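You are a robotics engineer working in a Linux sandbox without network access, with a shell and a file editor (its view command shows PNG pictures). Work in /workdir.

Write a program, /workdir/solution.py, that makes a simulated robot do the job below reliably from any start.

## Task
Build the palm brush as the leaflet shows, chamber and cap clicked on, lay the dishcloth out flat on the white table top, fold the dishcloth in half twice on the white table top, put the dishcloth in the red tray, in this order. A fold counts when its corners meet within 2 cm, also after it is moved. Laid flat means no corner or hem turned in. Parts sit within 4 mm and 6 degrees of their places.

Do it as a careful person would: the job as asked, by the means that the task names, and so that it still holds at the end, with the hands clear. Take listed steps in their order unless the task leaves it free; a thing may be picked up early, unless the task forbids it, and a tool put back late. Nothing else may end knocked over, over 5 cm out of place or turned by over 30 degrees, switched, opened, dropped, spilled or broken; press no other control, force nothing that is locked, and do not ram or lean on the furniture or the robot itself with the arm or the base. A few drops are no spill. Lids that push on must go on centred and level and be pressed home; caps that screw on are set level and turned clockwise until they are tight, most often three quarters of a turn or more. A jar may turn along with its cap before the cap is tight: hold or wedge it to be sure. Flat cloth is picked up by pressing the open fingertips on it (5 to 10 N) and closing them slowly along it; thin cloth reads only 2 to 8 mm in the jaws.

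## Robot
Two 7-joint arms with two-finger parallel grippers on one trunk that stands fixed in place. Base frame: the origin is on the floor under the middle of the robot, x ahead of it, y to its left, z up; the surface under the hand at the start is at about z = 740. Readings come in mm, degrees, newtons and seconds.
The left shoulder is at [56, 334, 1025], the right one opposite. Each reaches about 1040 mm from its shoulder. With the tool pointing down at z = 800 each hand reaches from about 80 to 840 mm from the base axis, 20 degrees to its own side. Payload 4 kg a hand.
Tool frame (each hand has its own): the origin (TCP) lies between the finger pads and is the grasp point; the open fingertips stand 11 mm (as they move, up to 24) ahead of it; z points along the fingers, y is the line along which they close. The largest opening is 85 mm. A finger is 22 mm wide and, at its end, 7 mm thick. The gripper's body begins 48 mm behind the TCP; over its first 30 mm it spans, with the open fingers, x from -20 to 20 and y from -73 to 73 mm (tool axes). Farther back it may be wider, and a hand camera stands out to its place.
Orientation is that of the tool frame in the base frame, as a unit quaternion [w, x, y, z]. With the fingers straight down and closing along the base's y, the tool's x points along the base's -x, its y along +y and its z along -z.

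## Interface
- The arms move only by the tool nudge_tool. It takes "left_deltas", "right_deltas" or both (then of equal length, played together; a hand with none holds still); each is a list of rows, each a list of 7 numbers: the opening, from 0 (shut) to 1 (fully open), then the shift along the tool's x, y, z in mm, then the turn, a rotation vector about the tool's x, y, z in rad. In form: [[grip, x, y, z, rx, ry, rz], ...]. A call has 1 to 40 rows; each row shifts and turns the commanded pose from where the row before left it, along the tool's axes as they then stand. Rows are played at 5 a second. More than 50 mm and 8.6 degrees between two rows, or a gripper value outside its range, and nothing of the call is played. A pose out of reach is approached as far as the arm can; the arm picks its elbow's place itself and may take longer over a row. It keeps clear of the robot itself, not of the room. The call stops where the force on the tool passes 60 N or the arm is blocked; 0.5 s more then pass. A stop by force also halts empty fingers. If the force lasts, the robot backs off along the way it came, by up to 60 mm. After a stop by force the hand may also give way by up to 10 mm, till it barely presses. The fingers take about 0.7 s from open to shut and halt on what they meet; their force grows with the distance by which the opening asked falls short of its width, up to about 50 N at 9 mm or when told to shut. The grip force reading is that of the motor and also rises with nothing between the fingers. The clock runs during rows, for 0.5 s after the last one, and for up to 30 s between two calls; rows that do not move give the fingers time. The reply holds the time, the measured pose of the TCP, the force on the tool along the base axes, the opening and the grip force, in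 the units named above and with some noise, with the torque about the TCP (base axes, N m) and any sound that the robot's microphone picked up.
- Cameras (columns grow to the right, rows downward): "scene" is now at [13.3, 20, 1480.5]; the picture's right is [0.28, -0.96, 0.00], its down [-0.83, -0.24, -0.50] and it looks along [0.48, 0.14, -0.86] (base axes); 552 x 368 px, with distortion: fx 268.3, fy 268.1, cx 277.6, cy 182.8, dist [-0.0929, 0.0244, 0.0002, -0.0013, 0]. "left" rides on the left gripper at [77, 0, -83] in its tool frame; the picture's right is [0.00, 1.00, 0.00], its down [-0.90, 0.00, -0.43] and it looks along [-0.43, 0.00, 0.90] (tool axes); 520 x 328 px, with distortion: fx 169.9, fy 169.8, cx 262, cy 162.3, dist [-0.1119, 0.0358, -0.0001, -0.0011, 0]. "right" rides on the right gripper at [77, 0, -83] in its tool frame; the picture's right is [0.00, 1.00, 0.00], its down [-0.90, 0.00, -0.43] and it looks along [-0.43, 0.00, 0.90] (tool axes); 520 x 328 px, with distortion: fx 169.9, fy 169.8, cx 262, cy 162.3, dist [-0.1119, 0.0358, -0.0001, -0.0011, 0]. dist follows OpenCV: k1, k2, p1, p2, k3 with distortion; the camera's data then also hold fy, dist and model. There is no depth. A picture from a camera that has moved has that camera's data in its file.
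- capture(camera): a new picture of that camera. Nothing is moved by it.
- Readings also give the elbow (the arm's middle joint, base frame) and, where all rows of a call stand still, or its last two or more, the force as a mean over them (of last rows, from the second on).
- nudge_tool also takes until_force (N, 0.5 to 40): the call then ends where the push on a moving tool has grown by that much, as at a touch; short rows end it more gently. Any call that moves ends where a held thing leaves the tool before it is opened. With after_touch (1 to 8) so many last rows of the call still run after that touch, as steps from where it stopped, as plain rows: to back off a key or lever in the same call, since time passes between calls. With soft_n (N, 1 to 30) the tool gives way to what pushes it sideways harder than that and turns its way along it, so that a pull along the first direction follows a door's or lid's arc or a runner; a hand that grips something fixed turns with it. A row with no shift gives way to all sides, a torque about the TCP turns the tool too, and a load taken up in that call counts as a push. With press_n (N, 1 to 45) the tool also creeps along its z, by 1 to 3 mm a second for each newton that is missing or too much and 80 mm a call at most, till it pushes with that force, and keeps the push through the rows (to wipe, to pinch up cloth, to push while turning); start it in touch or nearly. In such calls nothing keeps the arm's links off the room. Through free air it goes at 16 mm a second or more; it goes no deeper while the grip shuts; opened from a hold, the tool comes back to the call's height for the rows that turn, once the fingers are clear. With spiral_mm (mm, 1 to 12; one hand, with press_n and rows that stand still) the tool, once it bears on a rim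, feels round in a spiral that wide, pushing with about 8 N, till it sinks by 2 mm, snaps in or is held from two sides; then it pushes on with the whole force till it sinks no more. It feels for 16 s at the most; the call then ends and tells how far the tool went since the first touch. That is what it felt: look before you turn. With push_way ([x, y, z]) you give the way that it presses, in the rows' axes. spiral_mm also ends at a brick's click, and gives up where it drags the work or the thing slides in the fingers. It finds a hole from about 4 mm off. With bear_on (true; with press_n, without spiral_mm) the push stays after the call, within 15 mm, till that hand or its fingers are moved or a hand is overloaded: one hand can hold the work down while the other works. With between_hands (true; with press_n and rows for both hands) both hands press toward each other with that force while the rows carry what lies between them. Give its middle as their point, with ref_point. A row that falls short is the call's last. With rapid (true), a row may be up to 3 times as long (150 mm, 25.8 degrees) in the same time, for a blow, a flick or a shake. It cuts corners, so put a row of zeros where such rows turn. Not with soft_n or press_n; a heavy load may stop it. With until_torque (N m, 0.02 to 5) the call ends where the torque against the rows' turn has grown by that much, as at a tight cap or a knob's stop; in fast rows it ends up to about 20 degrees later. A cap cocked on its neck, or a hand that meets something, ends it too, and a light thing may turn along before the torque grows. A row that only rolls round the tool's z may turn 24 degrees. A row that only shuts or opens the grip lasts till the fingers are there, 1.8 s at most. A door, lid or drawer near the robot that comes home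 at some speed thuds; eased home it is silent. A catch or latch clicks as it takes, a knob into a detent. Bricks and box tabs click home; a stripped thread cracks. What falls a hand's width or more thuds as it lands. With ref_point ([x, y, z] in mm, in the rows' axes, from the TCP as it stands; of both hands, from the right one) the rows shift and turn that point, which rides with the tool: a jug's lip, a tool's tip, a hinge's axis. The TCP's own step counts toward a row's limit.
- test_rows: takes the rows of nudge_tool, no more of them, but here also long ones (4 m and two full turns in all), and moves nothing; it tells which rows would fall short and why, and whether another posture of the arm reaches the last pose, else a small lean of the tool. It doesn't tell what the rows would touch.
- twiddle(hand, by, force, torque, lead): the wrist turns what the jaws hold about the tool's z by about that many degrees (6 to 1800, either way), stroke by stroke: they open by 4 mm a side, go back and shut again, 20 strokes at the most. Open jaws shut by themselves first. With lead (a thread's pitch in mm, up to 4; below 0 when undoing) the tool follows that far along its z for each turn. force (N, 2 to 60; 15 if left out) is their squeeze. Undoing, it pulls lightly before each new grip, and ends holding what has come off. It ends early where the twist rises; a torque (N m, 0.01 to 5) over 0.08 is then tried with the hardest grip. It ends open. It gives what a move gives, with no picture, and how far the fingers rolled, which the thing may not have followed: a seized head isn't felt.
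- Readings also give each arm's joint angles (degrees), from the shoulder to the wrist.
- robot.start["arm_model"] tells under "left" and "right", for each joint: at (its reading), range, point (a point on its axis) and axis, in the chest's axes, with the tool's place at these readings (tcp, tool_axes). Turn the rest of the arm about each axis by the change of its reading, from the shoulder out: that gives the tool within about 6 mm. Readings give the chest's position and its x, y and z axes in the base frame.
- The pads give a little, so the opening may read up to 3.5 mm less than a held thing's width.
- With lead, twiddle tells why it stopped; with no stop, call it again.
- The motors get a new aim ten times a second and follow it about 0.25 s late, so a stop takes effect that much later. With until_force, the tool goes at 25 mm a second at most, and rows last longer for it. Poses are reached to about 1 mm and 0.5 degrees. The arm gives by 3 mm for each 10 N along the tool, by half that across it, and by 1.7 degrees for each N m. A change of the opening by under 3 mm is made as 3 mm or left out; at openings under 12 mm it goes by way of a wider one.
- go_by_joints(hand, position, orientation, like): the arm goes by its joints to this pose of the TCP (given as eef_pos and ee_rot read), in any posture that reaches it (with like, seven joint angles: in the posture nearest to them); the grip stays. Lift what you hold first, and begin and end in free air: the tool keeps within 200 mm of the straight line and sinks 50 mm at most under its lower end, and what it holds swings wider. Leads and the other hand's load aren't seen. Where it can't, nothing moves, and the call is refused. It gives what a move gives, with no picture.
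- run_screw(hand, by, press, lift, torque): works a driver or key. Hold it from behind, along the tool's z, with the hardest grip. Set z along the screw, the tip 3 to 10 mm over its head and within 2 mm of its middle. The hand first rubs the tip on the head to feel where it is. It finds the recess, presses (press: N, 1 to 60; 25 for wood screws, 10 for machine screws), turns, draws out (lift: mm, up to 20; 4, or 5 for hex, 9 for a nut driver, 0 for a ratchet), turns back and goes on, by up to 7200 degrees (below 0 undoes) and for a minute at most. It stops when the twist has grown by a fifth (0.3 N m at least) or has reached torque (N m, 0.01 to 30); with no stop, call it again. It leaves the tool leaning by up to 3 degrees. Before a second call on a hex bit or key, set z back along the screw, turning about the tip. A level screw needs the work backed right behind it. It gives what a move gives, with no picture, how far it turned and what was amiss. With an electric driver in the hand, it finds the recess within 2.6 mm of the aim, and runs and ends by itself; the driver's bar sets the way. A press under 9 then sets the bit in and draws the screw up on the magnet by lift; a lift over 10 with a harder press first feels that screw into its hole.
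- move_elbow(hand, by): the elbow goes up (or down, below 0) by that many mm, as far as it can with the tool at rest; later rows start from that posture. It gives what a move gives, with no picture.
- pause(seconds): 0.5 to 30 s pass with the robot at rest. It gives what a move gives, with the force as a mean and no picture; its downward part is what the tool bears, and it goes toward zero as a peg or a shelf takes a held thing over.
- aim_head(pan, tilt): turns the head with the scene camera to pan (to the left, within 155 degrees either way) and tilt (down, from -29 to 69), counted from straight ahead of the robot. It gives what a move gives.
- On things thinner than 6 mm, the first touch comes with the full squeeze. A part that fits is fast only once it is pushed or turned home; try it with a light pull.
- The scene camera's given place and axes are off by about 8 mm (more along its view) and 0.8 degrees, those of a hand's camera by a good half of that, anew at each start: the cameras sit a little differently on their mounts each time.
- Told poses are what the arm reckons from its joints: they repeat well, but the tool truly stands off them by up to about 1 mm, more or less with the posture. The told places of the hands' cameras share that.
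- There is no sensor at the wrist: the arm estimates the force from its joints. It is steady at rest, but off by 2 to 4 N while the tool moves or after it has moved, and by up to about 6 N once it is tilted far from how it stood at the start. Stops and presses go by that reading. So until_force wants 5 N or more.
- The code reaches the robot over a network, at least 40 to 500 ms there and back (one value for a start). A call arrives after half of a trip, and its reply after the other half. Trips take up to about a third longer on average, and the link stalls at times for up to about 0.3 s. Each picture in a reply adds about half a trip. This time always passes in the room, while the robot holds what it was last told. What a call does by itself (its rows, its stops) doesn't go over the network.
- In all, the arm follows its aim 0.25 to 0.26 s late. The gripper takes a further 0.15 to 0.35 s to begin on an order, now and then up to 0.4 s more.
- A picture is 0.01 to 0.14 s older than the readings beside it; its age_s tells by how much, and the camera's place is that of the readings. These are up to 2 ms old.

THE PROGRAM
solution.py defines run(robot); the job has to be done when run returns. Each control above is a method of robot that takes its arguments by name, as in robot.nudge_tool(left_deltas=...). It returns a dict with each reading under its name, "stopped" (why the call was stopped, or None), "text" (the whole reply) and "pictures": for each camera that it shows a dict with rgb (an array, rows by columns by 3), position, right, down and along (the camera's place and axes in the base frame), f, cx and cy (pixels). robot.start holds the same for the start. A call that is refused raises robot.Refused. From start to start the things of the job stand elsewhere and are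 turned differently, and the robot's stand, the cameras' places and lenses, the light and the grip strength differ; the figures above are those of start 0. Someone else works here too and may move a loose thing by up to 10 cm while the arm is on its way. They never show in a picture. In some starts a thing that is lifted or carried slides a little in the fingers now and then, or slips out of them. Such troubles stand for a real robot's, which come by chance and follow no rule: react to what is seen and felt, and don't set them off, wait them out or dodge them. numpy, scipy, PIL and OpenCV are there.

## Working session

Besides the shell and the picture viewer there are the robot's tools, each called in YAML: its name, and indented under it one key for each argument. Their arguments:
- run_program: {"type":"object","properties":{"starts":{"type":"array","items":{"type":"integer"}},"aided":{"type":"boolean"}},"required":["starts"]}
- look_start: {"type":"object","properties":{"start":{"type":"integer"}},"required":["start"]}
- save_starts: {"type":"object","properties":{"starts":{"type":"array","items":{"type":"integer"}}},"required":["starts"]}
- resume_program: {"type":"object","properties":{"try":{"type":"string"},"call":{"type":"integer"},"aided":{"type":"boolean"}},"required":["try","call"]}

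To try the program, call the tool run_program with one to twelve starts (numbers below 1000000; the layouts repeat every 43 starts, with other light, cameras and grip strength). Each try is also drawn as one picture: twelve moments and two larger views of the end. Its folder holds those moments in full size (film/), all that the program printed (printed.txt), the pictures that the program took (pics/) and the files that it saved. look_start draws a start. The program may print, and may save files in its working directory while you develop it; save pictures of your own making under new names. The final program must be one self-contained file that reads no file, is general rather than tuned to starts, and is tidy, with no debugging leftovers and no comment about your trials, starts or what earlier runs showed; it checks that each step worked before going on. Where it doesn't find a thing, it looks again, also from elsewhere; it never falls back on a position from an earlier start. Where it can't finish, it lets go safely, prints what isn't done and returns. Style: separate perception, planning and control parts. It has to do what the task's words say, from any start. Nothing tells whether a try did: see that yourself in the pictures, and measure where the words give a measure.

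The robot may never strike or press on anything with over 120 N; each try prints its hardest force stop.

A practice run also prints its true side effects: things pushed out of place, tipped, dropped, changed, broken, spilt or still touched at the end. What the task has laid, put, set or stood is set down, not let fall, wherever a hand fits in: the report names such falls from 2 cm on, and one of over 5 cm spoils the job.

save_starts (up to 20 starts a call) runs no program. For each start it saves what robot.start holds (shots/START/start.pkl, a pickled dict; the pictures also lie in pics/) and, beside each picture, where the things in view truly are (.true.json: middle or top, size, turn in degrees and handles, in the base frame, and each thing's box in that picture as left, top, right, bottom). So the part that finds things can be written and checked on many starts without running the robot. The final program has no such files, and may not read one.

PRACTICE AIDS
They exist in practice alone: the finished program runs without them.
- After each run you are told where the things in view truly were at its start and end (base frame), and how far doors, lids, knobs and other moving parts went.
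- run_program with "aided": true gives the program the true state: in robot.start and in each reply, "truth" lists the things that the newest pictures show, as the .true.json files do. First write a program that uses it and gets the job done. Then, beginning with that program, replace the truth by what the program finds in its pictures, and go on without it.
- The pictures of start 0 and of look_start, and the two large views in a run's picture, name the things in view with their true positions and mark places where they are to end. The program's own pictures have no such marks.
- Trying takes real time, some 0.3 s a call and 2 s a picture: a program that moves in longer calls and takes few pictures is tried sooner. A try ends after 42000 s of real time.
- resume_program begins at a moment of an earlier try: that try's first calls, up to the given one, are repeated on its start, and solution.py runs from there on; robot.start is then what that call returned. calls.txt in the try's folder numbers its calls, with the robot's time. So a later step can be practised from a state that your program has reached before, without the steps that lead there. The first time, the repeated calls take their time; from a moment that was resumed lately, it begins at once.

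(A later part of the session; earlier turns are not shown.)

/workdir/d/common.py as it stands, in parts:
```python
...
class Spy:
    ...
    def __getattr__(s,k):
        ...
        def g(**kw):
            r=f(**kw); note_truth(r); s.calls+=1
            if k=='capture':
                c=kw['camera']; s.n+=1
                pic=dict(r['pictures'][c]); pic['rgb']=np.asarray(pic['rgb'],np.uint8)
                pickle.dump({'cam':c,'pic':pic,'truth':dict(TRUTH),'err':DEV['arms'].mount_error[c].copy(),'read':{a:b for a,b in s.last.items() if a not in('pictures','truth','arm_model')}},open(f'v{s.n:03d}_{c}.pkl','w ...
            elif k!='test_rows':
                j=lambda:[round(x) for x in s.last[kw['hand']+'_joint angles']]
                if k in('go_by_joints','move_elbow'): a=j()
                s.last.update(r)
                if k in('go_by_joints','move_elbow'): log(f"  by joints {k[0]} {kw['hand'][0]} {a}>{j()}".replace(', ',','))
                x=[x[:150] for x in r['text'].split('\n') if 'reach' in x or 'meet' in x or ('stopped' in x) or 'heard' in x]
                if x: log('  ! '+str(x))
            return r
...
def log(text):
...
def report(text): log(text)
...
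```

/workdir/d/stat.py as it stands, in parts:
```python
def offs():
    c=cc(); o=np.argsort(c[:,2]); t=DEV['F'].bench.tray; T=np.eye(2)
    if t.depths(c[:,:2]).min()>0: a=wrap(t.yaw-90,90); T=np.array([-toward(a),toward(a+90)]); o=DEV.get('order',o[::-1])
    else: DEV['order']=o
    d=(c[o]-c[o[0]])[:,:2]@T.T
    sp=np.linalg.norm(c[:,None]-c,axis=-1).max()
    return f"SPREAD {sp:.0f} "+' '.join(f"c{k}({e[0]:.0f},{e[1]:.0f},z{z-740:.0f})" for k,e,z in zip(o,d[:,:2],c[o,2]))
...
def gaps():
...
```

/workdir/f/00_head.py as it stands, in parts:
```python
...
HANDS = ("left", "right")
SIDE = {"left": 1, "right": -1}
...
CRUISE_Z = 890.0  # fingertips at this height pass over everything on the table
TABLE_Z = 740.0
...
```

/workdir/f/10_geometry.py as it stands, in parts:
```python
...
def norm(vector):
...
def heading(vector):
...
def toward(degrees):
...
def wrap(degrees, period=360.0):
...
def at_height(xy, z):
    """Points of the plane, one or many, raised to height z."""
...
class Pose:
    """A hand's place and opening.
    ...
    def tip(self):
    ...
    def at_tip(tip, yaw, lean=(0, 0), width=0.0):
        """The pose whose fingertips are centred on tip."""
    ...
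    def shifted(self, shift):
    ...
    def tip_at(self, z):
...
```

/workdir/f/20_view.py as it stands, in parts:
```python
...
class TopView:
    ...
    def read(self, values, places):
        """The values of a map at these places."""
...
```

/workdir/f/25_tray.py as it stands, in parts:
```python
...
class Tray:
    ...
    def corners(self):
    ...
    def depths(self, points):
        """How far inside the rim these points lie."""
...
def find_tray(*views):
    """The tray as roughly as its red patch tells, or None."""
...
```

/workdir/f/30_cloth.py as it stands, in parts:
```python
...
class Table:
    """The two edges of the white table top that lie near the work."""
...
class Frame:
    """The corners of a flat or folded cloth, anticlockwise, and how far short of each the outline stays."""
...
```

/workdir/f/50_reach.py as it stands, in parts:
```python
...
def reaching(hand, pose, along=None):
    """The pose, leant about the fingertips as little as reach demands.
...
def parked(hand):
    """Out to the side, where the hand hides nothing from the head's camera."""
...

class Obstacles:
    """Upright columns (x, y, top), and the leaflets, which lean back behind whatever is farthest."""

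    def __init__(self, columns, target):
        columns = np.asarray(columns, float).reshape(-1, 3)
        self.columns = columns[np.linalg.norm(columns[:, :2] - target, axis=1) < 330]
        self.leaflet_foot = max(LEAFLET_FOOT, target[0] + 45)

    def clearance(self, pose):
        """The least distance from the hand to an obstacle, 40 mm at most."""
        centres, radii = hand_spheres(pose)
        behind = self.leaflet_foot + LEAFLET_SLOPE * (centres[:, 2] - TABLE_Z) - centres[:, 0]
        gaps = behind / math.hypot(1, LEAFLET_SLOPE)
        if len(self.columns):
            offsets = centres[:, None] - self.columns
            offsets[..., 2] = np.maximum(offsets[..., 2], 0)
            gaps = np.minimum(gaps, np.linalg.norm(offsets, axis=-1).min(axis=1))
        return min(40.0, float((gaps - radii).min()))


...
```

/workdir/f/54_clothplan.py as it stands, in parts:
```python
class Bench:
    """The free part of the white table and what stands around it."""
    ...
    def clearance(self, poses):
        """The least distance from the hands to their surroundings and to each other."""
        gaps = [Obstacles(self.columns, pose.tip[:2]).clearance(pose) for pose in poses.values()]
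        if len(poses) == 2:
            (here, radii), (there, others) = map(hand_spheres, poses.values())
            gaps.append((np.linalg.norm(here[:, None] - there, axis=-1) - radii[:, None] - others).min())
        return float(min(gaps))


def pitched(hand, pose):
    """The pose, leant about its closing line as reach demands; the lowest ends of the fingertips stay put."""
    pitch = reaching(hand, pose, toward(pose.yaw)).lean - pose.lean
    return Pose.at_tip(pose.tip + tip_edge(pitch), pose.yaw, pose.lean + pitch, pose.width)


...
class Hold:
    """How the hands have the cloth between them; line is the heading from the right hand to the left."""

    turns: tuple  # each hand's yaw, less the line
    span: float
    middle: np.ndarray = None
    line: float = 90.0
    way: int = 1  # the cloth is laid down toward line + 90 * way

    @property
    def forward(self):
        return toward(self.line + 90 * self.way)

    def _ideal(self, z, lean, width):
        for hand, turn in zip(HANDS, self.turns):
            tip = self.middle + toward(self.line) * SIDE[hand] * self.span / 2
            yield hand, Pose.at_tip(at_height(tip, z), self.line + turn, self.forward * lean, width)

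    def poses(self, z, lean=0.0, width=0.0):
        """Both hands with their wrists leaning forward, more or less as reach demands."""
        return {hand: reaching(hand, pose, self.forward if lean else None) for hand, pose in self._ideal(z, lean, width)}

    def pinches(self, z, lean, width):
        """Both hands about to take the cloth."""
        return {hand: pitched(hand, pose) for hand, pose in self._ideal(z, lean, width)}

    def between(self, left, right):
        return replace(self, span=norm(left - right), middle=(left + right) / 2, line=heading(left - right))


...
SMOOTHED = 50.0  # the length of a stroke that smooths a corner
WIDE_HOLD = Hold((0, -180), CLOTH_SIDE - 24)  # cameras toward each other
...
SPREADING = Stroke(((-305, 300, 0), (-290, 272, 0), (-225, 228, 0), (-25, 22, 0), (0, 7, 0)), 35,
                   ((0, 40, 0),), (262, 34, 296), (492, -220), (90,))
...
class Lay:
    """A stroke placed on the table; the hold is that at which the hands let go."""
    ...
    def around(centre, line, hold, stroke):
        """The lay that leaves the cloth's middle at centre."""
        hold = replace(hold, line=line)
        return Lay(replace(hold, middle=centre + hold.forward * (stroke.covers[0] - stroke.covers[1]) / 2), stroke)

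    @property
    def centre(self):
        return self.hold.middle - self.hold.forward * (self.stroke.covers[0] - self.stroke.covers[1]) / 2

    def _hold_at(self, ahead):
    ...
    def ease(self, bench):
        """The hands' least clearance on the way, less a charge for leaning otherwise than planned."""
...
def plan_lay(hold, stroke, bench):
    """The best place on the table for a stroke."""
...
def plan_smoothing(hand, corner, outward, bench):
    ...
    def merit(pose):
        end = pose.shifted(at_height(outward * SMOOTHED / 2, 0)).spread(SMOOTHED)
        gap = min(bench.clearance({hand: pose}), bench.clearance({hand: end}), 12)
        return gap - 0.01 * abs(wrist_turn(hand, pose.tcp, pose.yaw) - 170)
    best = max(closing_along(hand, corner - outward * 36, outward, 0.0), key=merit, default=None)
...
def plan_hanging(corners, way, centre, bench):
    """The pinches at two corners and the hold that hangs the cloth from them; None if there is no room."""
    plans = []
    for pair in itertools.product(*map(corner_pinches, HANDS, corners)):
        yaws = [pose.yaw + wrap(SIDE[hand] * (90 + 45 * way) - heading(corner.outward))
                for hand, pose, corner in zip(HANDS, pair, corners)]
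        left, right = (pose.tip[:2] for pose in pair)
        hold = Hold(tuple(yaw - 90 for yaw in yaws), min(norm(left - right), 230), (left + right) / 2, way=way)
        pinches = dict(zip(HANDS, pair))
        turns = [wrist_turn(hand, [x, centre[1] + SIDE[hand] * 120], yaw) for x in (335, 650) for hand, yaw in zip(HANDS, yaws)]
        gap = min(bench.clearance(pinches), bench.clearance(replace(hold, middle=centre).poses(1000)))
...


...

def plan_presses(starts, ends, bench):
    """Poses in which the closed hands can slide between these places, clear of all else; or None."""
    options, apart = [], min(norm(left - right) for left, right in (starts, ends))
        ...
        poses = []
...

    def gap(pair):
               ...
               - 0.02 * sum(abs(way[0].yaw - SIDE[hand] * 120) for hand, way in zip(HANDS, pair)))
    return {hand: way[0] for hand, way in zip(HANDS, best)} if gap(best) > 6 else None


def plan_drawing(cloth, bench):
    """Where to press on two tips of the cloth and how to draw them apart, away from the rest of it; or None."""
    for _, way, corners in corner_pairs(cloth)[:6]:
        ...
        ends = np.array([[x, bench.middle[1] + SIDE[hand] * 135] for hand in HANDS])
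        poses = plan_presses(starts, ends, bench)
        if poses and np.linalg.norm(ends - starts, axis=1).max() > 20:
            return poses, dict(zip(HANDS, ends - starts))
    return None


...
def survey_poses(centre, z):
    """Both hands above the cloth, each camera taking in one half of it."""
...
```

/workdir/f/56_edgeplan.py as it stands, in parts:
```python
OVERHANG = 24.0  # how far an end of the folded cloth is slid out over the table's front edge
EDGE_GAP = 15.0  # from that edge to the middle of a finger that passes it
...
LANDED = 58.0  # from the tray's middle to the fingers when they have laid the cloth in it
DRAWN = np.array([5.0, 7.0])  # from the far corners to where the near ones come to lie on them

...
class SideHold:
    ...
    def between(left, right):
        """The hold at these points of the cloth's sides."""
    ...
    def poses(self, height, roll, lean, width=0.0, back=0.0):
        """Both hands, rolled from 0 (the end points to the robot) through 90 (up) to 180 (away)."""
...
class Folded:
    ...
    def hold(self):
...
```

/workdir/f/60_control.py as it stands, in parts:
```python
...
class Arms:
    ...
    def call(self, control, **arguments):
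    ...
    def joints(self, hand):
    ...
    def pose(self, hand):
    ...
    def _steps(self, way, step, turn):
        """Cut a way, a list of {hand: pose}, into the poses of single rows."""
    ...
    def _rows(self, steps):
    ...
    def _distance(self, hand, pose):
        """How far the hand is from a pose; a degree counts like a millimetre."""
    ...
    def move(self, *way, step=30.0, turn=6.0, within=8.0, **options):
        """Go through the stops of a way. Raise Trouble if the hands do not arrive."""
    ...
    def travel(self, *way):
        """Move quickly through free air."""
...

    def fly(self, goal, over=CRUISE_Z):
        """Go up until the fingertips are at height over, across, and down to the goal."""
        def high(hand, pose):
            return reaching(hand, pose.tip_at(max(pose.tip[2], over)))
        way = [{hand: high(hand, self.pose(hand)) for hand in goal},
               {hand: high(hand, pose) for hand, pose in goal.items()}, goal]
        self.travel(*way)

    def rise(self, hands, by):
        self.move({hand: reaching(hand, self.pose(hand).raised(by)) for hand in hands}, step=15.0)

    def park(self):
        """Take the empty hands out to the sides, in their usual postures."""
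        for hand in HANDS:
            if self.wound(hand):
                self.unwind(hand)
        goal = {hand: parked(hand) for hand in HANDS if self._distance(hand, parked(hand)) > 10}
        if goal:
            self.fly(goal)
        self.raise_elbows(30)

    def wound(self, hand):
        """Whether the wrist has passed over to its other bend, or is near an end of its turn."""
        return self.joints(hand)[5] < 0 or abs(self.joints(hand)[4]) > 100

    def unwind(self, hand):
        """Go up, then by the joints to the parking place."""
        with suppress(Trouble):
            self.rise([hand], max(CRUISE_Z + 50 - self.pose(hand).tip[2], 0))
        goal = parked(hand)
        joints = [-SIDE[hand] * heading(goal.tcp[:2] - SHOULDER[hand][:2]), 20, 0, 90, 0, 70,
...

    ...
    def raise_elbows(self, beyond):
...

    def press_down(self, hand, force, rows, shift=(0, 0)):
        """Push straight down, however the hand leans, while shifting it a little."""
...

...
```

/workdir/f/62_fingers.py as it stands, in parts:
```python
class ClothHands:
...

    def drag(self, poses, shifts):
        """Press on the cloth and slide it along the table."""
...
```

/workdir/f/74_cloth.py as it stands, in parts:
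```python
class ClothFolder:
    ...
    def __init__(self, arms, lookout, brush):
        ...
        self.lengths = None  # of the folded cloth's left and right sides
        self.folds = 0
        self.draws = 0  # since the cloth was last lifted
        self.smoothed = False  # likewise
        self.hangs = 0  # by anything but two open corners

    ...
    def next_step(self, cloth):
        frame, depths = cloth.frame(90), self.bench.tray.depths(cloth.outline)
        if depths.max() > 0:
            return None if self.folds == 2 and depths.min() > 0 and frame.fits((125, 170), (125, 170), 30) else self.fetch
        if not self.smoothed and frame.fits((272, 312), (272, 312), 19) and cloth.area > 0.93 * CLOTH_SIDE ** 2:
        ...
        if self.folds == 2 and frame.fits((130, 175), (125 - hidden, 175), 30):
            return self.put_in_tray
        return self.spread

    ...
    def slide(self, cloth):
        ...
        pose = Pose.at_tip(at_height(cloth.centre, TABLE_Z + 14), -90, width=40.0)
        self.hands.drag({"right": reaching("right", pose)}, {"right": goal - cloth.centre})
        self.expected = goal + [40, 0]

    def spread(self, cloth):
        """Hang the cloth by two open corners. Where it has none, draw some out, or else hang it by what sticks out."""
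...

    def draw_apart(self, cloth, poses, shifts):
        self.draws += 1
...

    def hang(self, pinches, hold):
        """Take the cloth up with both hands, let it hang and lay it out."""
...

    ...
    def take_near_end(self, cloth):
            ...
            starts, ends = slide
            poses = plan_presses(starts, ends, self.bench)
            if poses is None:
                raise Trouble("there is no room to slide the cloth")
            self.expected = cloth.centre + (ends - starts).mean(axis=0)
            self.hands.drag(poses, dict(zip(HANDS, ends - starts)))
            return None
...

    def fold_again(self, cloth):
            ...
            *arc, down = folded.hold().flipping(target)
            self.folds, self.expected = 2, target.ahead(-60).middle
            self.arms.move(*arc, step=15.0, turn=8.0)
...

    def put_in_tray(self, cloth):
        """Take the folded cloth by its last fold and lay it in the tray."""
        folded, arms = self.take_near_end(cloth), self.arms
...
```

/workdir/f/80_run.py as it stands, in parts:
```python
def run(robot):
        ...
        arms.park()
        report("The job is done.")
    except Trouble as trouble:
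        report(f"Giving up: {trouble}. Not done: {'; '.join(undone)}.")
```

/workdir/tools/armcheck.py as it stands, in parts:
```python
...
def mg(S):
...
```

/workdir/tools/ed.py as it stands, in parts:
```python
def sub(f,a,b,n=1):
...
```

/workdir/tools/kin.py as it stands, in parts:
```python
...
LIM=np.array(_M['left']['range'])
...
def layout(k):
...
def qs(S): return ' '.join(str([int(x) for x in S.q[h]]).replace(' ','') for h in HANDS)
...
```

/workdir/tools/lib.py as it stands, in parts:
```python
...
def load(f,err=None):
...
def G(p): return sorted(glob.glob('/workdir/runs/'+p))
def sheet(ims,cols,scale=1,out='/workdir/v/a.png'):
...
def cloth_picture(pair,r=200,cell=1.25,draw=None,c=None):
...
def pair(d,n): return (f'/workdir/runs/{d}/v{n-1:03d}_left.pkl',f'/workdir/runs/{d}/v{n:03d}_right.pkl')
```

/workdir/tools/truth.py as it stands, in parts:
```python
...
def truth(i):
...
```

View /workdir/v/a.png

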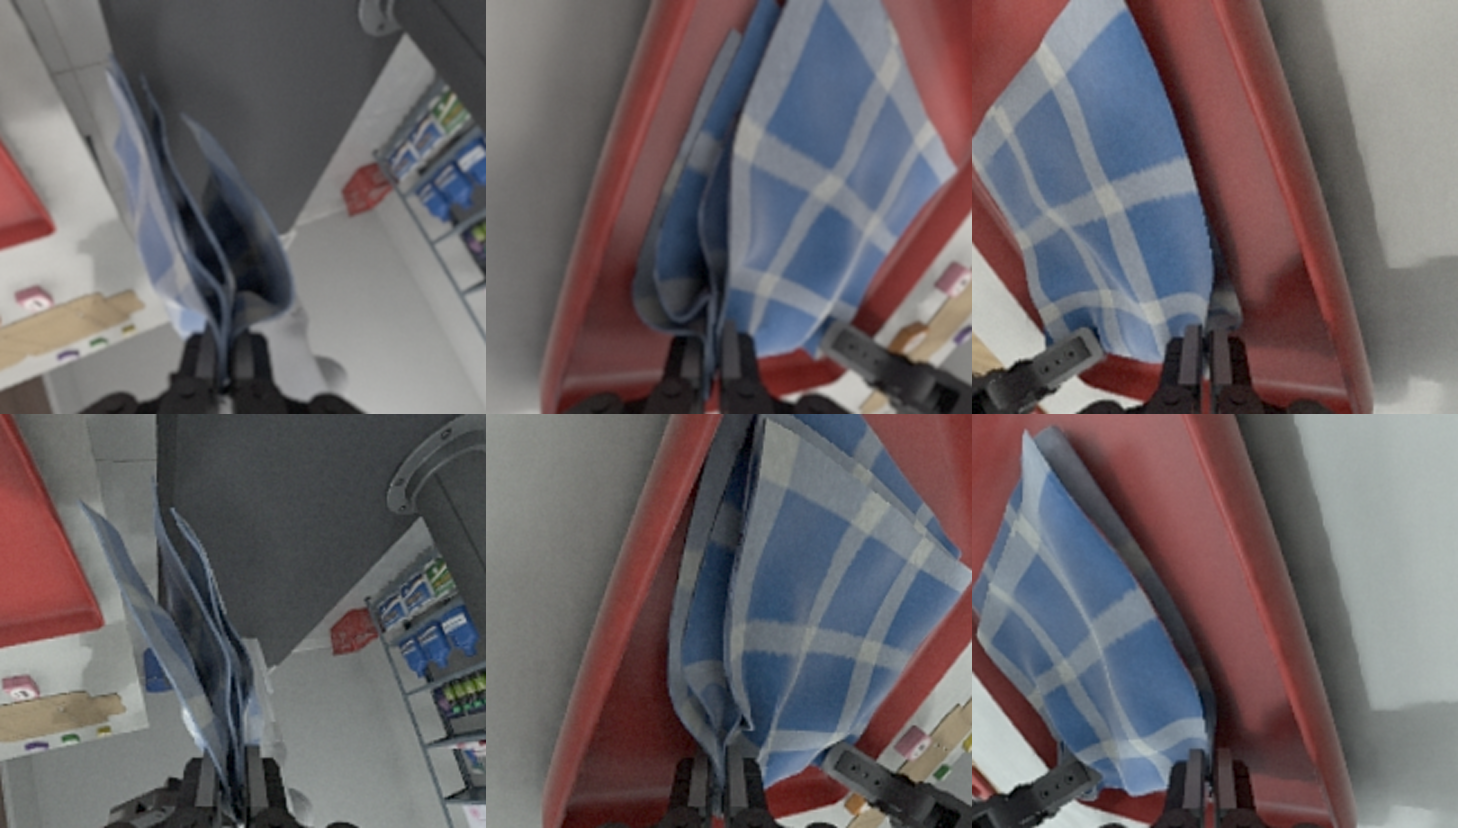

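```bash
cd /workdir
python - <<'P'
exec(open('tools/ed.py').read())
sub('f/60_control.py','    def press_down(self','''    def press_along(self, way, force):
        """Push along the fingers with this force, then go through the stops of a way that starts where the hands are."""
        steps = [way[0]] * 3 + way
        self.call("nudge_tool", **self._rows(steps), press_n=force)

    def press_down(self''')
between('f/62_fingers.py','    def drag(self, poses, shifts):',None,'''    def drag(self, way):
        """Press on the cloth at the first stop and slide it along the table through the others."""
        arms = self.arms
        arms.fly({hand: reaching(hand, pose.tip_at(TABLE_Z + 75)) for hand, pose in way[0].items()}, over=865)
        arms.move(way[0], step=12.0, within=40.0)
        arms.press_along(way, 8)
        arms.rise(way[0], 80)
''')
sub('f/54_clothplan.py','def plan_presses(','''def sliding(poses, shifts):
    """The stops of a straight slide."""
    count = math.ceil(max(map(norm, shifts)) / 12)
    return [{hand: pose.shifted(at_height(shift * share, 0.0)) for (hand, pose), shift in zip(poses.items(), shifts)}
            for share in np.linspace(0, 1, count + 1)]


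def plan_presses(''')
sub('f/54_clothplan.py','"""Poses in which the closed hands can slide between these places, clear of all else; or None."""','"""The stops by which the closed hands can slide between these places, clear of all else; or None."""')
sub('f/54_clothplan.py','return {hand: way[0] for hand, way in zip(HANDS, best)} if gap(best) > 6 else None','return sliding({hand: way[0] for hand, way in zip(HANDS, best)}, ends - starts) if gap(best) > 6 else None')
sub('f/54_clothplan.py','''        poses = plan_presses(starts, ends, bench)
        if poses and np.linalg.norm(ends - starts, axis=1).max() > 20:
            return poses, dict(zip(HANDS, ends - starts))
''','''        stops = plan_presses(starts, ends, bench)
        if stops and np.linalg.norm(ends - starts, axis=1).max() > 20:
            return stops, (ends - starts).mean(axis=0)
''')
sub('f/54_clothplan.py','"""Where to press on two tips of the cloth and how to draw them apart, away from the rest of it; or None."""','"""The stops that draw two tips of the cloth apart and away from the rest of it, and their mean shift; or None."""')
sub('f/74_cloth.py','self.hands.drag({"right": reaching("right", pose)}, {"right": goal - cloth.centre})','self.hands.drag(sliding({"right": reaching("right", pose)}, [goal - cloth.centre]))')
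between('f/74_cloth.py','    def draw_apart(','    def hang(','''    def draw_apart(self, cloth, way, shift):
        self.draws += 1
        self.hands.drag(way)
        self.expected = cloth.centre + shift * 2 / 3

''')
sub('f/74_cloth.py','''            poses = plan_presses(starts, ends, self.bench)
            if poses is None:''','''            way = plan_presses(starts, ends, self.bench)
            if way is None:''')
sub('f/74_cloth.py','self.hands.drag(poses, dict(zip(HANDS, ends - starts)))','self.hands.drag(way)')
sub('f/74_cloth.py','''            return self.put_in_tray
''','''            return self.turn if self.turns < TURNS else self.put_in_tray
''')
sub('f/74_cloth.py','''        self.folds = 0
        self.draws = 0''','''        self.folds = 0
        self.turns = 0  # quarter turns since the last fold
        self.draws = 0''')
sub('f/74_cloth.py','self.folds, self.expected = 2, target','self.folds, self.turns, self.expected = 2, 0, target')
sub('f/74_cloth.py','    def put_in_tray(self, cloth):','''    def turn(self, cloth):
        """Turn the folded cloth by a quarter, to bring its corners toward the robot."""
        frame = cloth.frame(90)
        self.expected = np.array([self.bench.table.front + 160, self.bench.lane])
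        self.hands.drag(plan_turning(frame, self.expected))
        self.turns += 1

    def put_in_tray(self, cloth):''')
open('/workdir/f/56_edgeplan.py','a').write('''

def plan_turning(frame, goal):
    """The stops that turn the folded cloth clockwise by a quarter and take its middle to the goal, pressing on a diagonal."""
    left, right = frame.corners[[2, 0]]
    start, line, radius = (left + right) / 2, heading(left - right), norm(left - right) / 2 - 42
    stops = []
    for share in np.linspace(0, 1, 15):
        middle, out = start + (goal - start) * share, toward(line + (45 - line) * share)
        stops.append({hand: reaching(hand, Pose.at_tip(at_height(middle + out * SIDE[hand] * radius, TABLE_Z + 12),
                                                       heading(out) - 90 + SIDE[hand] * 180, out * SIDE[hand] * 12)) for hand in HANDS})
    return stops
''')
sub('f/56_edgeplan.py','OVERHANG =','TURNS = 2\nOVERHANG =')
P
python - <<'P'
exec(open('/workdir/tools/armcheck.py').read().split("if __name__")[0])
o=[]
for k in range(43):
    B=layout(k)
    if B is None: continue
    c=np.array([B.table.front+197,B.lane]); F=Frame(c+np.array([[74,-74],[74,74],[-74,74],[-74,-74.]]),np.zeros(4))
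    w=plan_turning(F,np.array([B.table.front+160,B.lane])); S=start(survey_poses(c,872)); S.fly(w[0],over=865); S.move(*w[1:])
    cl=min(map(B.clearance,w)); ln=max(norm(p.lean) for s in w for p in s.values())
    if mg(S) or cl<12 or ln>13: o.append(f"{k}:{mg(S)} cl{cl:.0f} ln{ln:.0f}")
print(o, qs(S))
P
grep -A3 "c226 " runs/121_start60/log.txt | cut -c1-250; sed -n '/^227/,+1p' runs/121_start60/calls.txt | cut -c1-300; head -4 runs/121_start61/log.txt | cut -c1-250
```

```text
['11: cl31 ln13', '23: cl31 ln16', '26: cl31 ln17'] [55,73,0,29,-12,75,-7] [-21,29,6,141,-59,16,40]
386 c226 v54 SEEN 0.26 top 19 SPREAD 7 c0(0,0,z2) c3(-6,-2,z3) c2(1,-4,z4) c1(-2,1,z7) | a0.21 [146,130,144,119] [1,3,0,0] put_in_tray
386 c226 v54   slide [[0, 19], [0, 15]] over [24. 23.]
389 c227 v54   ! ['stopped in row 11 (left hand): the arm was blocked (hand on the other arm); the commanded pose is now the measured one']
389 c227 v54 dishcloth: a move ended early (stopped in row 11 (left hand): the arm was blocked (hand on the other arm); the commanded pose is now the measured one)
394 c232 v56 SEEN 0.26 top 19 SPREAD 7 c0(0,0,z2) c3(-6,-2,z3) c2(1,-4,z4) c1(-2,1,z7) | a0.21 [148,130,146,118] [1,2,0,0] put_in_tray
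227 389.4 s nudge_tool
228 390.8 s nudge_tool
6 c2 v0   by joints m l [94,-29,110,89,28,82,44]>[106,-21,135,88,15,77,58]
6 c2 v0   ! ['left hand out of reach, approached as far as the arm can: row 1']
13 c5 v1   ! ['left hand out of reach, approached as far as the arm can: row 20 (row 20: joint 1 at its end (1 is at the shoulder); short by 17.0 mm and 4.0 degrees)']
13 c5 v1 calibrate the left camera: a move ended early (out of reach)
```

```bash
cd /workdir && python - <<'P'
exec(open('/workdir/tools/kin.py').read())
print(LIM.tolist())
for h in HANDS:
    Q=np.array([pickle.load(open(f,'rb'))[h+'_joint angles'] for f in sorted(glob.glob('/workdir/shots/*/start.pkl'))])
    print(h,Q.min(0),Q.max(0)); print(Q[np.argsort(-abs(Q[:,2]))[:3]].astype(int).tolist())
P
head -3 runs/121_start61/calls.txt; grep -n "def __init__" -A8 f/70_job.py | head -12
```

```text
[[-175.0, 175.0], [-126.0, 126.0], [-175.0, 175.0], [2.0, 145.0], [-175.0, 175.0], [-117.0, 117.0], [-175.0, 175.0]]
left [ -49.4   11.   -81.5   74.4  -21.7   68.1 -149.5] [ 16.4  48.1  46.2  92.1  47.6  86.7 164.1]
[[-42, 48, -81, 86, 47, 86, 141], [-49, 39, -76, 87, 38, 83, 152], [-29, 39, -73, 81, 38, 86, 138]]
right [-35.1  15.9 -77.6  70.    6.6  73.6 137.8] [ 22.1  35.2 -17.2  89.6  34.4  87.4 146.2]
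[[-35, 35, -77, 85, 34, 86, 137], [-33, 33, -75, 83, 32, 87, 139], [-30, 34, -68, 89, 32, 78, 138]]
1 4.8 s nudge_tool
2 6.5 s move_elbow
3 7.8 s aim_head
24:    def __init__(self, arms):
25-        self.arms = arms
26-        self.last = None  # the latest overview and the count of calls when it was taken
27-        arms.park()
28-        arms.call("aim_head", pan=0, tilt=56)
29-
30-    def overview(self):
31-        """The whole table from the head, with both hands out of the way."""
32-        if self.last is None or self.last[1] != self.arms.calls:
```

```bash
cd /workdir && python - <<'P'
exec(open('tools/ed.py').read())
between('f/60_control.py','    def park(self):','    def unwind(','''    def park(self):
        """Take the empty hands out to the sides, in their usual postures."""
        def astray(hand):
            return self._distance(hand, parked(hand)) > 10
        goal = {hand: parked(hand) for hand in HANDS if astray(hand) and not self.wound(hand)}
        if goal:
            with suppress(Trouble):
                self.fly(goal)
        for hand in HANDS:
            if astray(hand) or self.wound(hand):
                self.unwind(hand)
        self.raise_elbows(30)

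    def wound(self, hand):
        """Whether the wrist has passed over to its other bend, or the arm is much twisted."""
        _, _, upper_arm, _, forearm, wrist, _ = self.joints(hand)
        return wrist < 0 or abs(forearm) > 100 or abs(upper_arm) > 85

''')
between('f/60_control.py','    def fly(self, goal, over=CRUISE_Z):','    def rise(','''    def fly(self, goal, over=CRUISE_Z):
        """Go up until the fingertips are at height over, across, and down to the goal.

        Hands that would come close on the way go across farther apart.
        """
        def high(poses, apart=0):
            return {hand: reaching(hand, pose.tip_at(max(pose.tip[2], over)).shifted([0, SIDE[hand] * apart, 0]))
                    for hand, pose in poses.items()}
        now = {hand: self.pose(hand) for hand in goal}
        way = [high(now), high(goal)]
        if len(goal) == 2 and min(map(gap_between, self._steps(way, 46.0, 16.0))) < 20:
            way[1:1] = high(now, 60), high(goal, 60)
        self.travel(*way, goal)

''')
sub('f/50_reach.py','class Obstacles:','''def gap_between(poses):
    """The least distance between the two hands."""
    (here, radii), (there, others) = map(hand_spheres, poses.values())
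    return float((np.linalg.norm(here[:, None] - there, axis=-1) - radii[:, None] - others).min())


class Obstacles:''')
between('f/54_clothplan.py','        if len(poses) == 2:\n            (here','def pitched','''        return min(*gaps, gap_between(poses)) if len(poses) == 2 else gaps[0]


''')
sub('f/74_cloth.py','''        if depths.max() > 0:
''','''        if np.mean(depths > 0) > 0.1:
''')
P
python - <<'P'
exec(open('/workdir/tools/lib.py').read())
ims=[cloth_picture(pair(d,n),230,1.2,frame_draw) for d,n in (('121_start65',int([l for l in open('/workdir/runs/121_start65/log.txt') if 'fetch' in l][0].split()[2][1:])),('121_start66',int([l for l in open('/workdir/runs/121_start66/log.txt') if 'fetch' in l][0].split()[2][1:])))]
sheet(ims,2)
P
sed -n '/class Tray/,/^def /p' f/25_tray.py | head -30
sed -i 's/^echo.*//' /dev/null; echo "SRC='121'; FOLDS=2; TURNS=2" > d/v.py; ./mk cloth full stat v tl t4
```

```text
class Tray:
    centre: np.ndarray
    yaw: float  # of its longer sides

    @property
    def axes(self):
        return np.array([toward(self.yaw), toward(self.yaw + 90)])

    @property
    def corners(self):
        signs = np.array([[1, 1], [-1, 1], [-1, -1], [1, -1]])
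        return self.centre + signs * np.array(TRAY_SIZE) / 2 @ self.axes

    def depths(self, points):
        """How far inside the rim these points lie."""
        return np.mean(TRAY_SIZE) / 2 - np.abs((points - self.centre) @ self.axes.T).max(axis=1)

    def rim(self):
        """Points along the outside of the rim, and the way out at each."""
        points, outward = [], []
        for a, b in zip(self.corners, np.roll(self.corners, -1, axis=0)):
            points += list(np.linspace(a, b, 21)[2:-2])
            outward += [-left_of(unit(b - a))] * 17
        return at_height(points, TRAY_RIM_Z), at_height(outward, 0.0)


def find_tray(*views):sed: couldn't edit /dev/null: not a regular file
```

View /workdir/v/a.png

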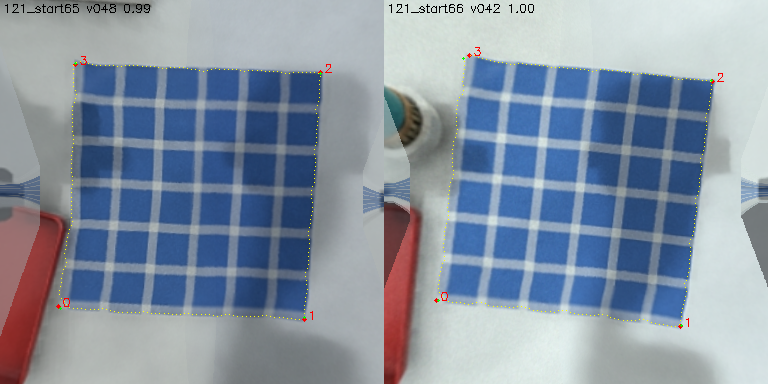

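```bash
cd /workdir && python - <<'P'
exec(open('/workdir/tools/lib.py').read())
for d,n in (('121_start65',49),('121_start66',43),('121_start63',0),('121_start69',0),('121_start71',0),('121_start60',0)):
    b=pickle.load(open(f'runs/{d}/bench.pkl','rb')); B=Bench(Table(**b['table']),Tray(b['tray']['centre'],b['tray']['yaw']),b['brush'])
    L=[l for l in open(f'runs/{d}/log.txt') if 'smooth' in l][0]; n=int(L.split()[2][1:])
    T=load(pair(d,n)[1]).truth; c=np.array(T['dishcloth']['own_corners'])[:,:2]
    print(d,'tray',B.tray.centre,round(B.tray.yaw),'true',T['red tray']['centre'][:2],T['red tray']['yaw'],'plan',B.middle,'got',c.mean(0),'turn',round(wrap(heading(c[1]-c[0]),90)))
P
grep -B3 "smooth" runs/121_start66/log.txt | head -4 | cut -c1-150
```

```text
121_start65 tray [407.87 -29.02] 75 true [408.0, -30.0] -105.0 plan [ 492. -340.] got [ 504.5 -307.5] turn -2
121_start66 tray [393.82 -10.1 ] 89 true [394.0, -11.0] -91.0 plan [ 492. -310.] got [ 504.25 -275.5 ] turn -9
121_start63 tray [351.87  39.98] 84 true [353.0, 40.0] -96.0 plan [ 492. -265.] got [ 499.5  -235.25] turn -5
121_start69 tray [407.76 -66.46] 84 true [408.0, -65.0] -95.0 plan [ 492. -370.] got [ 499.75 -335.5 ] turn -2
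121_start71 tray [335.98  38.75] 85 true [337.0, 40.0] -95.0 plan [ 492. -295.] got [ 498.   -269.75] turn -3
121_start60 tray [429.88 141.84] 2 true [431.0, 141.0] -89.0 plan [ 492. -220.] got [ 498.   -193.25] turn -4
300 c155 v39 SEEN 0.58 top 45 sides [213,93,218,285] z [1,9,1,1] | a0.57 [254,153,179,248] [7,6,2,12] spread
300 c155 v39    take c3 d3 deep c2 d3 shal way -1
324 c162 v39   held w2.3 f43 w1.6 f43 like 0.00
353 c176 v41 SEEN 0.99 top 17 sides [265,289,294,296] z [1,1,5,3] | a0.98 [299,285,293,295] [2,0,5,1] smooth
```

resume_program:
  try: "121_start63"
  call: 254
  aided: true

```text
start 63: the program ran to its end; ended at 555 s after 49 calls; force stops 0; side effects: none; picture: runs/126_start63/film.png
truly, at the start (base frame, mm): drip dish middle [537.0, -22.0, 756.0], turned -94.0 degrees; drain grid middle [623.0, 270.0, 748.0], turned 114.0 degrees; bristle head middle [646.0, -7.0, 758.0], turned -83.0 degrees; soap chamber middle [581.0, 150.0, 759.0], turned 20.0 degrees; push cap middle [659.0, 187.0, 750.0], turned 16.0 degrees; dishcloth middle [576.0, -287.0, 759.0], its own corners [[551.0, -259.0, 741.0], [550.0, -340.0, 743.0], [648.0, -375.0, 741.0], [653.0, -175.0, 741.0]], 31% lying open; white table top top [610.0, 150.0, 740.0], turned 90.0 degrees; set tray top [353.0, 40.0, 744.0], turned -96.0 degrees; sandal soap middle [455.0, 315.0, 749.0], turned -81.0 degrees; rose soap middle [370.0, 315.0, 749.0], turned -95.0 degrees; sampler box right back ear middle [511.0, 414.0, 741.0], turned to 0.0 degrees (shut 90.0, open 0.0); sampler box right side middle [422.0, 414.0, 741.0], turned to -0.0 degrees (shut 90.0, open 0.0); red tray middle [353.0, 40.0, 754.0], turned -96.0 degrees; sampler box right lid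 wing middle [598.0, 425.0, 741.0], turned to 0.0 degrees (shut 90.0, open 0.0); sampler box right front ear middle [332.0, 414.0, 741.0], turned to -0.0 degrees (shut 90.0, open 0.0); sampler box back wall middle [512.0, 520.0, 741.0], turned to -0.0 degrees (shut 90.0, open 0.0)
truly, at the end (base frame, mm): drip dish middle [540.0, -22.0, 756.0], turned -94.0 degrees; drain grid middle [540.0, -21.0, 756.0], turned 83.0 degrees; bristle head middle [540.0, -22.0, 782.0], turned -79.0 degrees; soap chamber middle [540.0, -22.0, 812.0], turned 3.0 degrees; push cap middle [540.0, -22.0, 835.0], turned -7.0 degrees; dishcloth middle [350.0, 42.0, 748.0], its own corners [[423.0, 98.0, 756.0], [431.0, 103.0, 745.0], [434.0, 101.0, 746.0], [421.0, 102.0, 749.0]], 26% lying open; white table top top [610.0, 150.0, 740.0], turned 90.0 degrees; set tray top [353.0, 40.0, 744.0], turned -96.0 degrees; rose soap middle [370.0, 315.0, 749.0], turned -95.0 degrees; red tray middle [353.0, 40.0, 754.0], turned -96.0 degrees; sandal soap middle [455.0, 315.0, 749.0], turned -81.0 degrees; sampler box right front ear middle [332.0, 414.0, 741.0], turned to -0.0 degrees (shut 90.0, open 0.0); sampler box right side middle [422.0, 414.0, 741.0], turned to -0.0 degrees (shut 90.0, open 0.0); sampler box right back ear middle [511.0, 414.0, 741.0], turned to 0.0 degrees (shut 90.0, open 0.0); sampler box front wall middle [333.0, 520.0, 741.0], turned to -0.0 degrees (shut 90.0, open 0.0); sampler box wall top middle [305.0, 520.0, 741.0], turned to -0.0 degrees (shut 90.0, open 0.0)
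truly, parts that move: sampler box right back ear turns from 90 (shut) to 0 (open) degrees: 0 at the start, 0 to 0 on the way, 0 at the end; sampler box right side turns from 90 (shut) to 0 (open) degrees: -0 at the start, -0 to -0 on the way, -0 at the end; sampler box right lid wing turns from 90 (shut) to 0 (open) degrees: 0 at the start, 0 to 0 on the way, 0 at the end; sampler box right front ear turns from 90 (shut) to 0 (open) degrees: -0 at the start, -0 to -0 on the way, -0 at the end; sampler box back wall turns from 90 (shut) to 0 (open) degrees: -0 at the start, -0 to -0 on the way, -0 at the end; sampler box front wall turns from 90 (shut) to 0 (open) degrees: -0 at the start, -0 to -0 on the way, -0 at the end; sampler box left side turns from 90 (shut) to 0 (open) degrees: -0 at the start, -0 to -0 on the way, -0 at the end; sampler box left front ear turns from 90 (shut) to 0 (open) degrees: -0 at the start, -0 to -0 on the way, -0 at the end
```

```bash
cd /workdir; tools/lg 126 "S[0-9]|SEEN|faces|dishcl|stopp"
```

```text
== 126_start63
456 c4 v3 SEEN 0.26 top 25 SPREAD 13 c0(0,0,z4) c3(-4,-2,z5) c2(9,-1,z6) c1(3,-1,z9) | a0.25 [146,151,145,146] [0,2,2,5] turn
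474 c11 v5 SEEN 0.25 top 26 SPREAD 13 c0(0,0,z2) c3(-2,4,z3) c2(-1,-9,z4) c1(-3,-2,z9) | a0.25 [148,155,144,151] [2,2,9,5] turn
492 c18 v7 SEEN 0.25 top 19 SPREAD 13 c0(0,0,z2) c3(4,2,z3) c2(-9,1,z4) c1(-1,3,z9) | a0.25 [145,150,147,155] [4,7,3,2] put_in_tray
506 c25 v9 SEEN 0.27 top 19 SPREAD 13 c0(0,0,z-3) c2(-10,1,z0) c3(3,2,z1) c1(-2,3,z7) | a0.21 [148,126,148,131] [4,7,0,4] put_in_tray
519 c34 v12   faces w4.1 f30 w4.1 f28 like 0.83 over [23. 23.] pulled [ 2. -7.]
537 c41 v16   landed S12 0(58,57,35) 3(51,61,34) 2(61,61,42) 1(54,66,39) w4.9 4.1
554 c49 v18 SEEN 0.26 top 23 SPREAD 15 c0(0,0,z16) c2(-11,4,z6) c3(2,4,z9) c1(-7,6,z5) | a0.25 [142,153,147,148] [7,2,3,3] None
```

```bash
cd /workdir
python - <<'P'
exec(open('/workdir/tools/lib.py').read())
ims=[]
d='126_start63'
for p in ('v013_left','v015_left'):
    im=load(G(f'{d}/{p}.pkl')[0]).rgb[0:230,130:400]; ims.append(cv2.resize((255*(im/255.)**.7),None,fx=1.7,fy=1.7,interpolation=cv2.INTER_CUBIC))
ims.append(cloth_picture(pair(d,18),125,0.64))
sheet(ims,3)
n=0;bad=0;none=0;E=[]
for d in sorted(glob.glob('/workdir/runs/121_start*'))[:6]:
    for l in open(d+'/log.txt'):
        if 'SEEN' in l:
            vs=[load(f) for f in pair(d.split('/')[-1],int(l.split()[2][1:]))]; t=find_tray(*vs); T=vs[1].truth['red tray']
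            E.append(-1 if t is None else round(norm(t.centre-T['centre'][:2])))
    E.append('|')
print(*E)
P
sed -n '/^def find_tray/,/^def /p' f/25_tray.py
```

```text
-1 -1 -1 -1 -1 -1 -1 -1 -1 -1 -1 -1 -1 -1 -1 -1 -1 | | -1 -1 -1 -1 -1 -1 -1 -1 -1 1 | -1 -1 -1 -1 -1 -1 -1 -1 -1 -1 -1 0 | -1 -1 -1 -1 -1 -1 -1 -1 -1 -1 -1 -1 -1 -1 -1 -1 0 | -1 -1 -1 -1 -1 -1 -1 -1 -1 -1 -1 -1 -1 -1 -1 -1 -1 |
def find_tray(*views):
    """The tray as roughly as its red patch tells, or None."""
    tops = [TopView(view, TRAY_RIM_Z - 6, (150, -450), (800, 500), 3.0) for view in views]
    top, red = tops[0], np.any([(top.red > 0.6) & (top.blue > -0.3) & top.seen for top in tops], axis=0)
    for patch in top.patches(red):
        centre, size, angle = cv2.minAreaRect(cv2.findNonZero(patch.astype(np.uint8)))
        if all(abs(side * top.cell - np.mean(TRAY_SIZE)) < 30 for side in size):
            return Tray(top.place(centre), 90 - angle)
    return None


def fit_tray(views, rough, calibrate=False):
```

View /workdir/v/a.png

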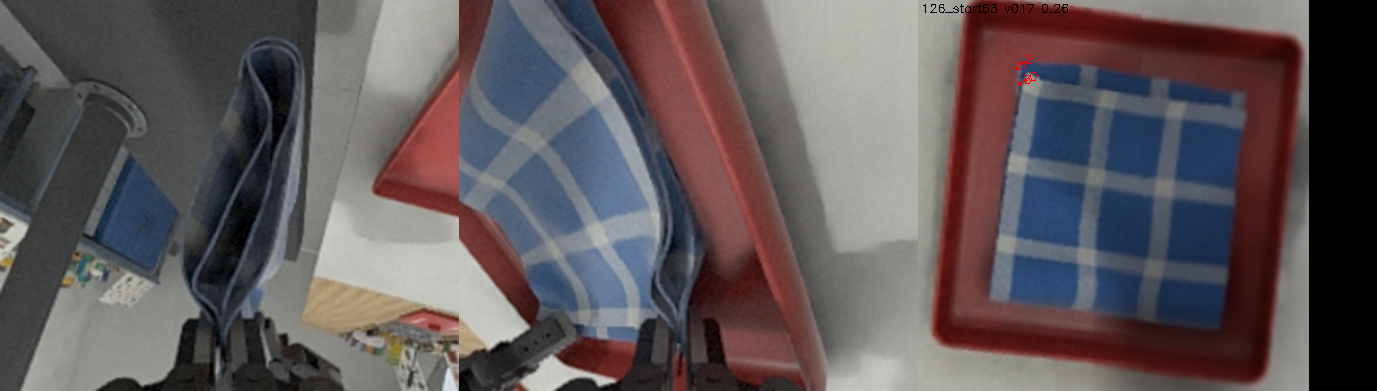

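```bash
cd /workdir && python - <<'P'
exec(open('/workdir/tools/lib.py').read())
import os
o=[]
for d in sorted(glob.glob('/workdir/runs/121_start*')+glob.glob('/workdir/runs/117_start*')):
    if not os.path.exists(d+'/bench.pkl'): continue
    b=pickle.load(open(f'{d}/bench.pkl','rb')); B=Bench(Table(**b['table']),Tray(b['tray']['centre'],b['tray']['yaw']),b['brush']); take=None
    for l in open(d+'/log.txt'):
        w=l.split()
        if 'take' in w: take=w[4:]
        elif 'SEEN' in w:
            if take and float(w[4])>.9:
                c=np.array(load(pair(d.split('/')[-1],int(w[2][1:]))[1]).truth['dishcloth']['own_corners'])[:,:2]
                o.append((take[2]+' '+take[5]+' '+take[7],*(c.mean(0)-B.middle).round().astype(int).tolist(),round(wrap(heading(c[1]-c[0]),90))))
            take=None
for k in sorted({x[0] for x in o}): print(k,[x[1:] for x in o if x[0]==k])
P
```

```text
deep deep -1 [(34, -14, -8)]
deep shal -1 [(11, 22, -2), (5, 21, -5), (10, 20, -3), (24, 46, -8), (3, 20, -3), (6, 27, -4), (10, 38, -6), (8, 30, -5), (12, 32, -2), (2, 23, -4), (12, 34, -9), (14, 4, -19), (3, 20, -5), (8, 34, -2), (6, 25, -3), (5, 25, -5)]
shal deep -1 [(6, -21, 7), (9, -14, 6), (13, -28, 11)]
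shal deep 1 [(-2, -13, -5), (-6, -21, -7), (-3, -22, -2)]
```

```bash
cd /workdir && python - <<'P'
exec(open('tools/ed.py').read())
sub('f/54_clothplan.py','''    way: int = 1  # the cloth is laid down toward line + 90 * way
''','''    way: int = 1  # the cloth is laid down toward line + 90 * way
    aside: float = 0.0  # how far to the left of the hands' middle it hangs
''')
sub('f/54_clothplan.py','''        return Lay(replace(hold, middle=centre + hold.forward * (stroke.covers[0] - stroke.covers[1]) / 2), stroke)
''','''        return Lay(replace(hold, middle=2 * centre - Lay(replace(hold, middle=centre), stroke).centre), stroke)
''')
sub('f/54_clothplan.py','''        return self.hold.middle - self.hold.forward * (self.stroke.covers[0] - self.stroke.covers[1]) / 2
''','''        hold, (behind, ahead, _) = self.hold, self.stroke.covers
        return hold.middle + hold.forward * (ahead - behind) / 2 + toward(hold.line) * hold.aside
''')
sub('f/54_clothplan.py','''(left + right) / 2, way=way)''','''(left + right) / 2,
                    way=way, aside=24.0 * (corners[1].even - corners[0].even))''')
sub('f/54_clothplan.py','''        end = pose.shifted(at_height(outward * SMOOTHED / 2, 0)).spread(SMOOTHED)
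        gap = min(bench.clearance({hand: pose}), bench.clearance({hand: end}), 12)
''','''        gap = min(12.0, *(bench.clearance({hand: pose.shifted(at_height(outward * (width / 2 + 6), -8)).spread(width)})
                          for width in np.linspace(0, SMOOTHED, 6)))
''')
sub('f/56_edgeplan.py','np.array([5.0, 7.0])','np.array([2.0, 7.0])')
sub('f/56_edgeplan.py','TURNS = 2\n','')
sub('f/74_cloth.py','self.turns < TURNS','self.turns < 2')
sub('f/74_cloth.py','"""Take the folded cloth by its last fold and lay it in the tray."""','"""Take the folded cloth by its open end, which keeps its corners together, and lay it in the tray."""')
sub('f/80_run.py','''        arms.park()
        report("The job is done.")
''','''        report("The job is done.")
''')
open('/workdir/f/80_run.py','a').write('''    with suppress(Trouble):
        arms.park()
''')
sub('d/stat.py',"    if t.depths(c[:,:2]).min()>0: a=wrap(t.yaw-90,90); T=np.array([-toward(a),toward(a+90)]); o=DEV.get('order',o[::-1])\n    else: DEV['order']=o\n","")
sub('d/common.py',"                if x: log(","                if x and k!='move_elbow': log(")
sub('tools/sm',"'put_in_tray':'T'","'put_in_tray':'T','turn':'t','smooth':'sm'")
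sub('tools/sm',"'by joints','span')","'by joints','span','landed','check the brush')")
P
cat f/80_run.py | tail -8; python - <<'P'
exec(open('/workdir/tools/kin.py').read())
o=[]
for k in range(43):
    B=layout(k)
    if B is None: continue
    for a in (24,-24):
        L=plan_lay(replace(WIDE_HOLD,aside=a,way=-1),SPREADING,B); 
        if norm(L.centre-B.middle)>16 or L.ease(B)<8: o.append((k,a,(L.centre-B.middle).astype(int).tolist(),round(L.ease(B))))
print(o)
P
./mk cloth full stat tl
```

```text
        undone.pop(0)
        ClothFolder(arms, lookout, builder.place).work()
        builder.check()
        report("The job is done.")
    except Trouble as trouble:
        report(f"Giving up: {trouble}. Not done: {'; '.join(undone)}.")
    with suppress(Trouble):
        arms.park()
[]
```

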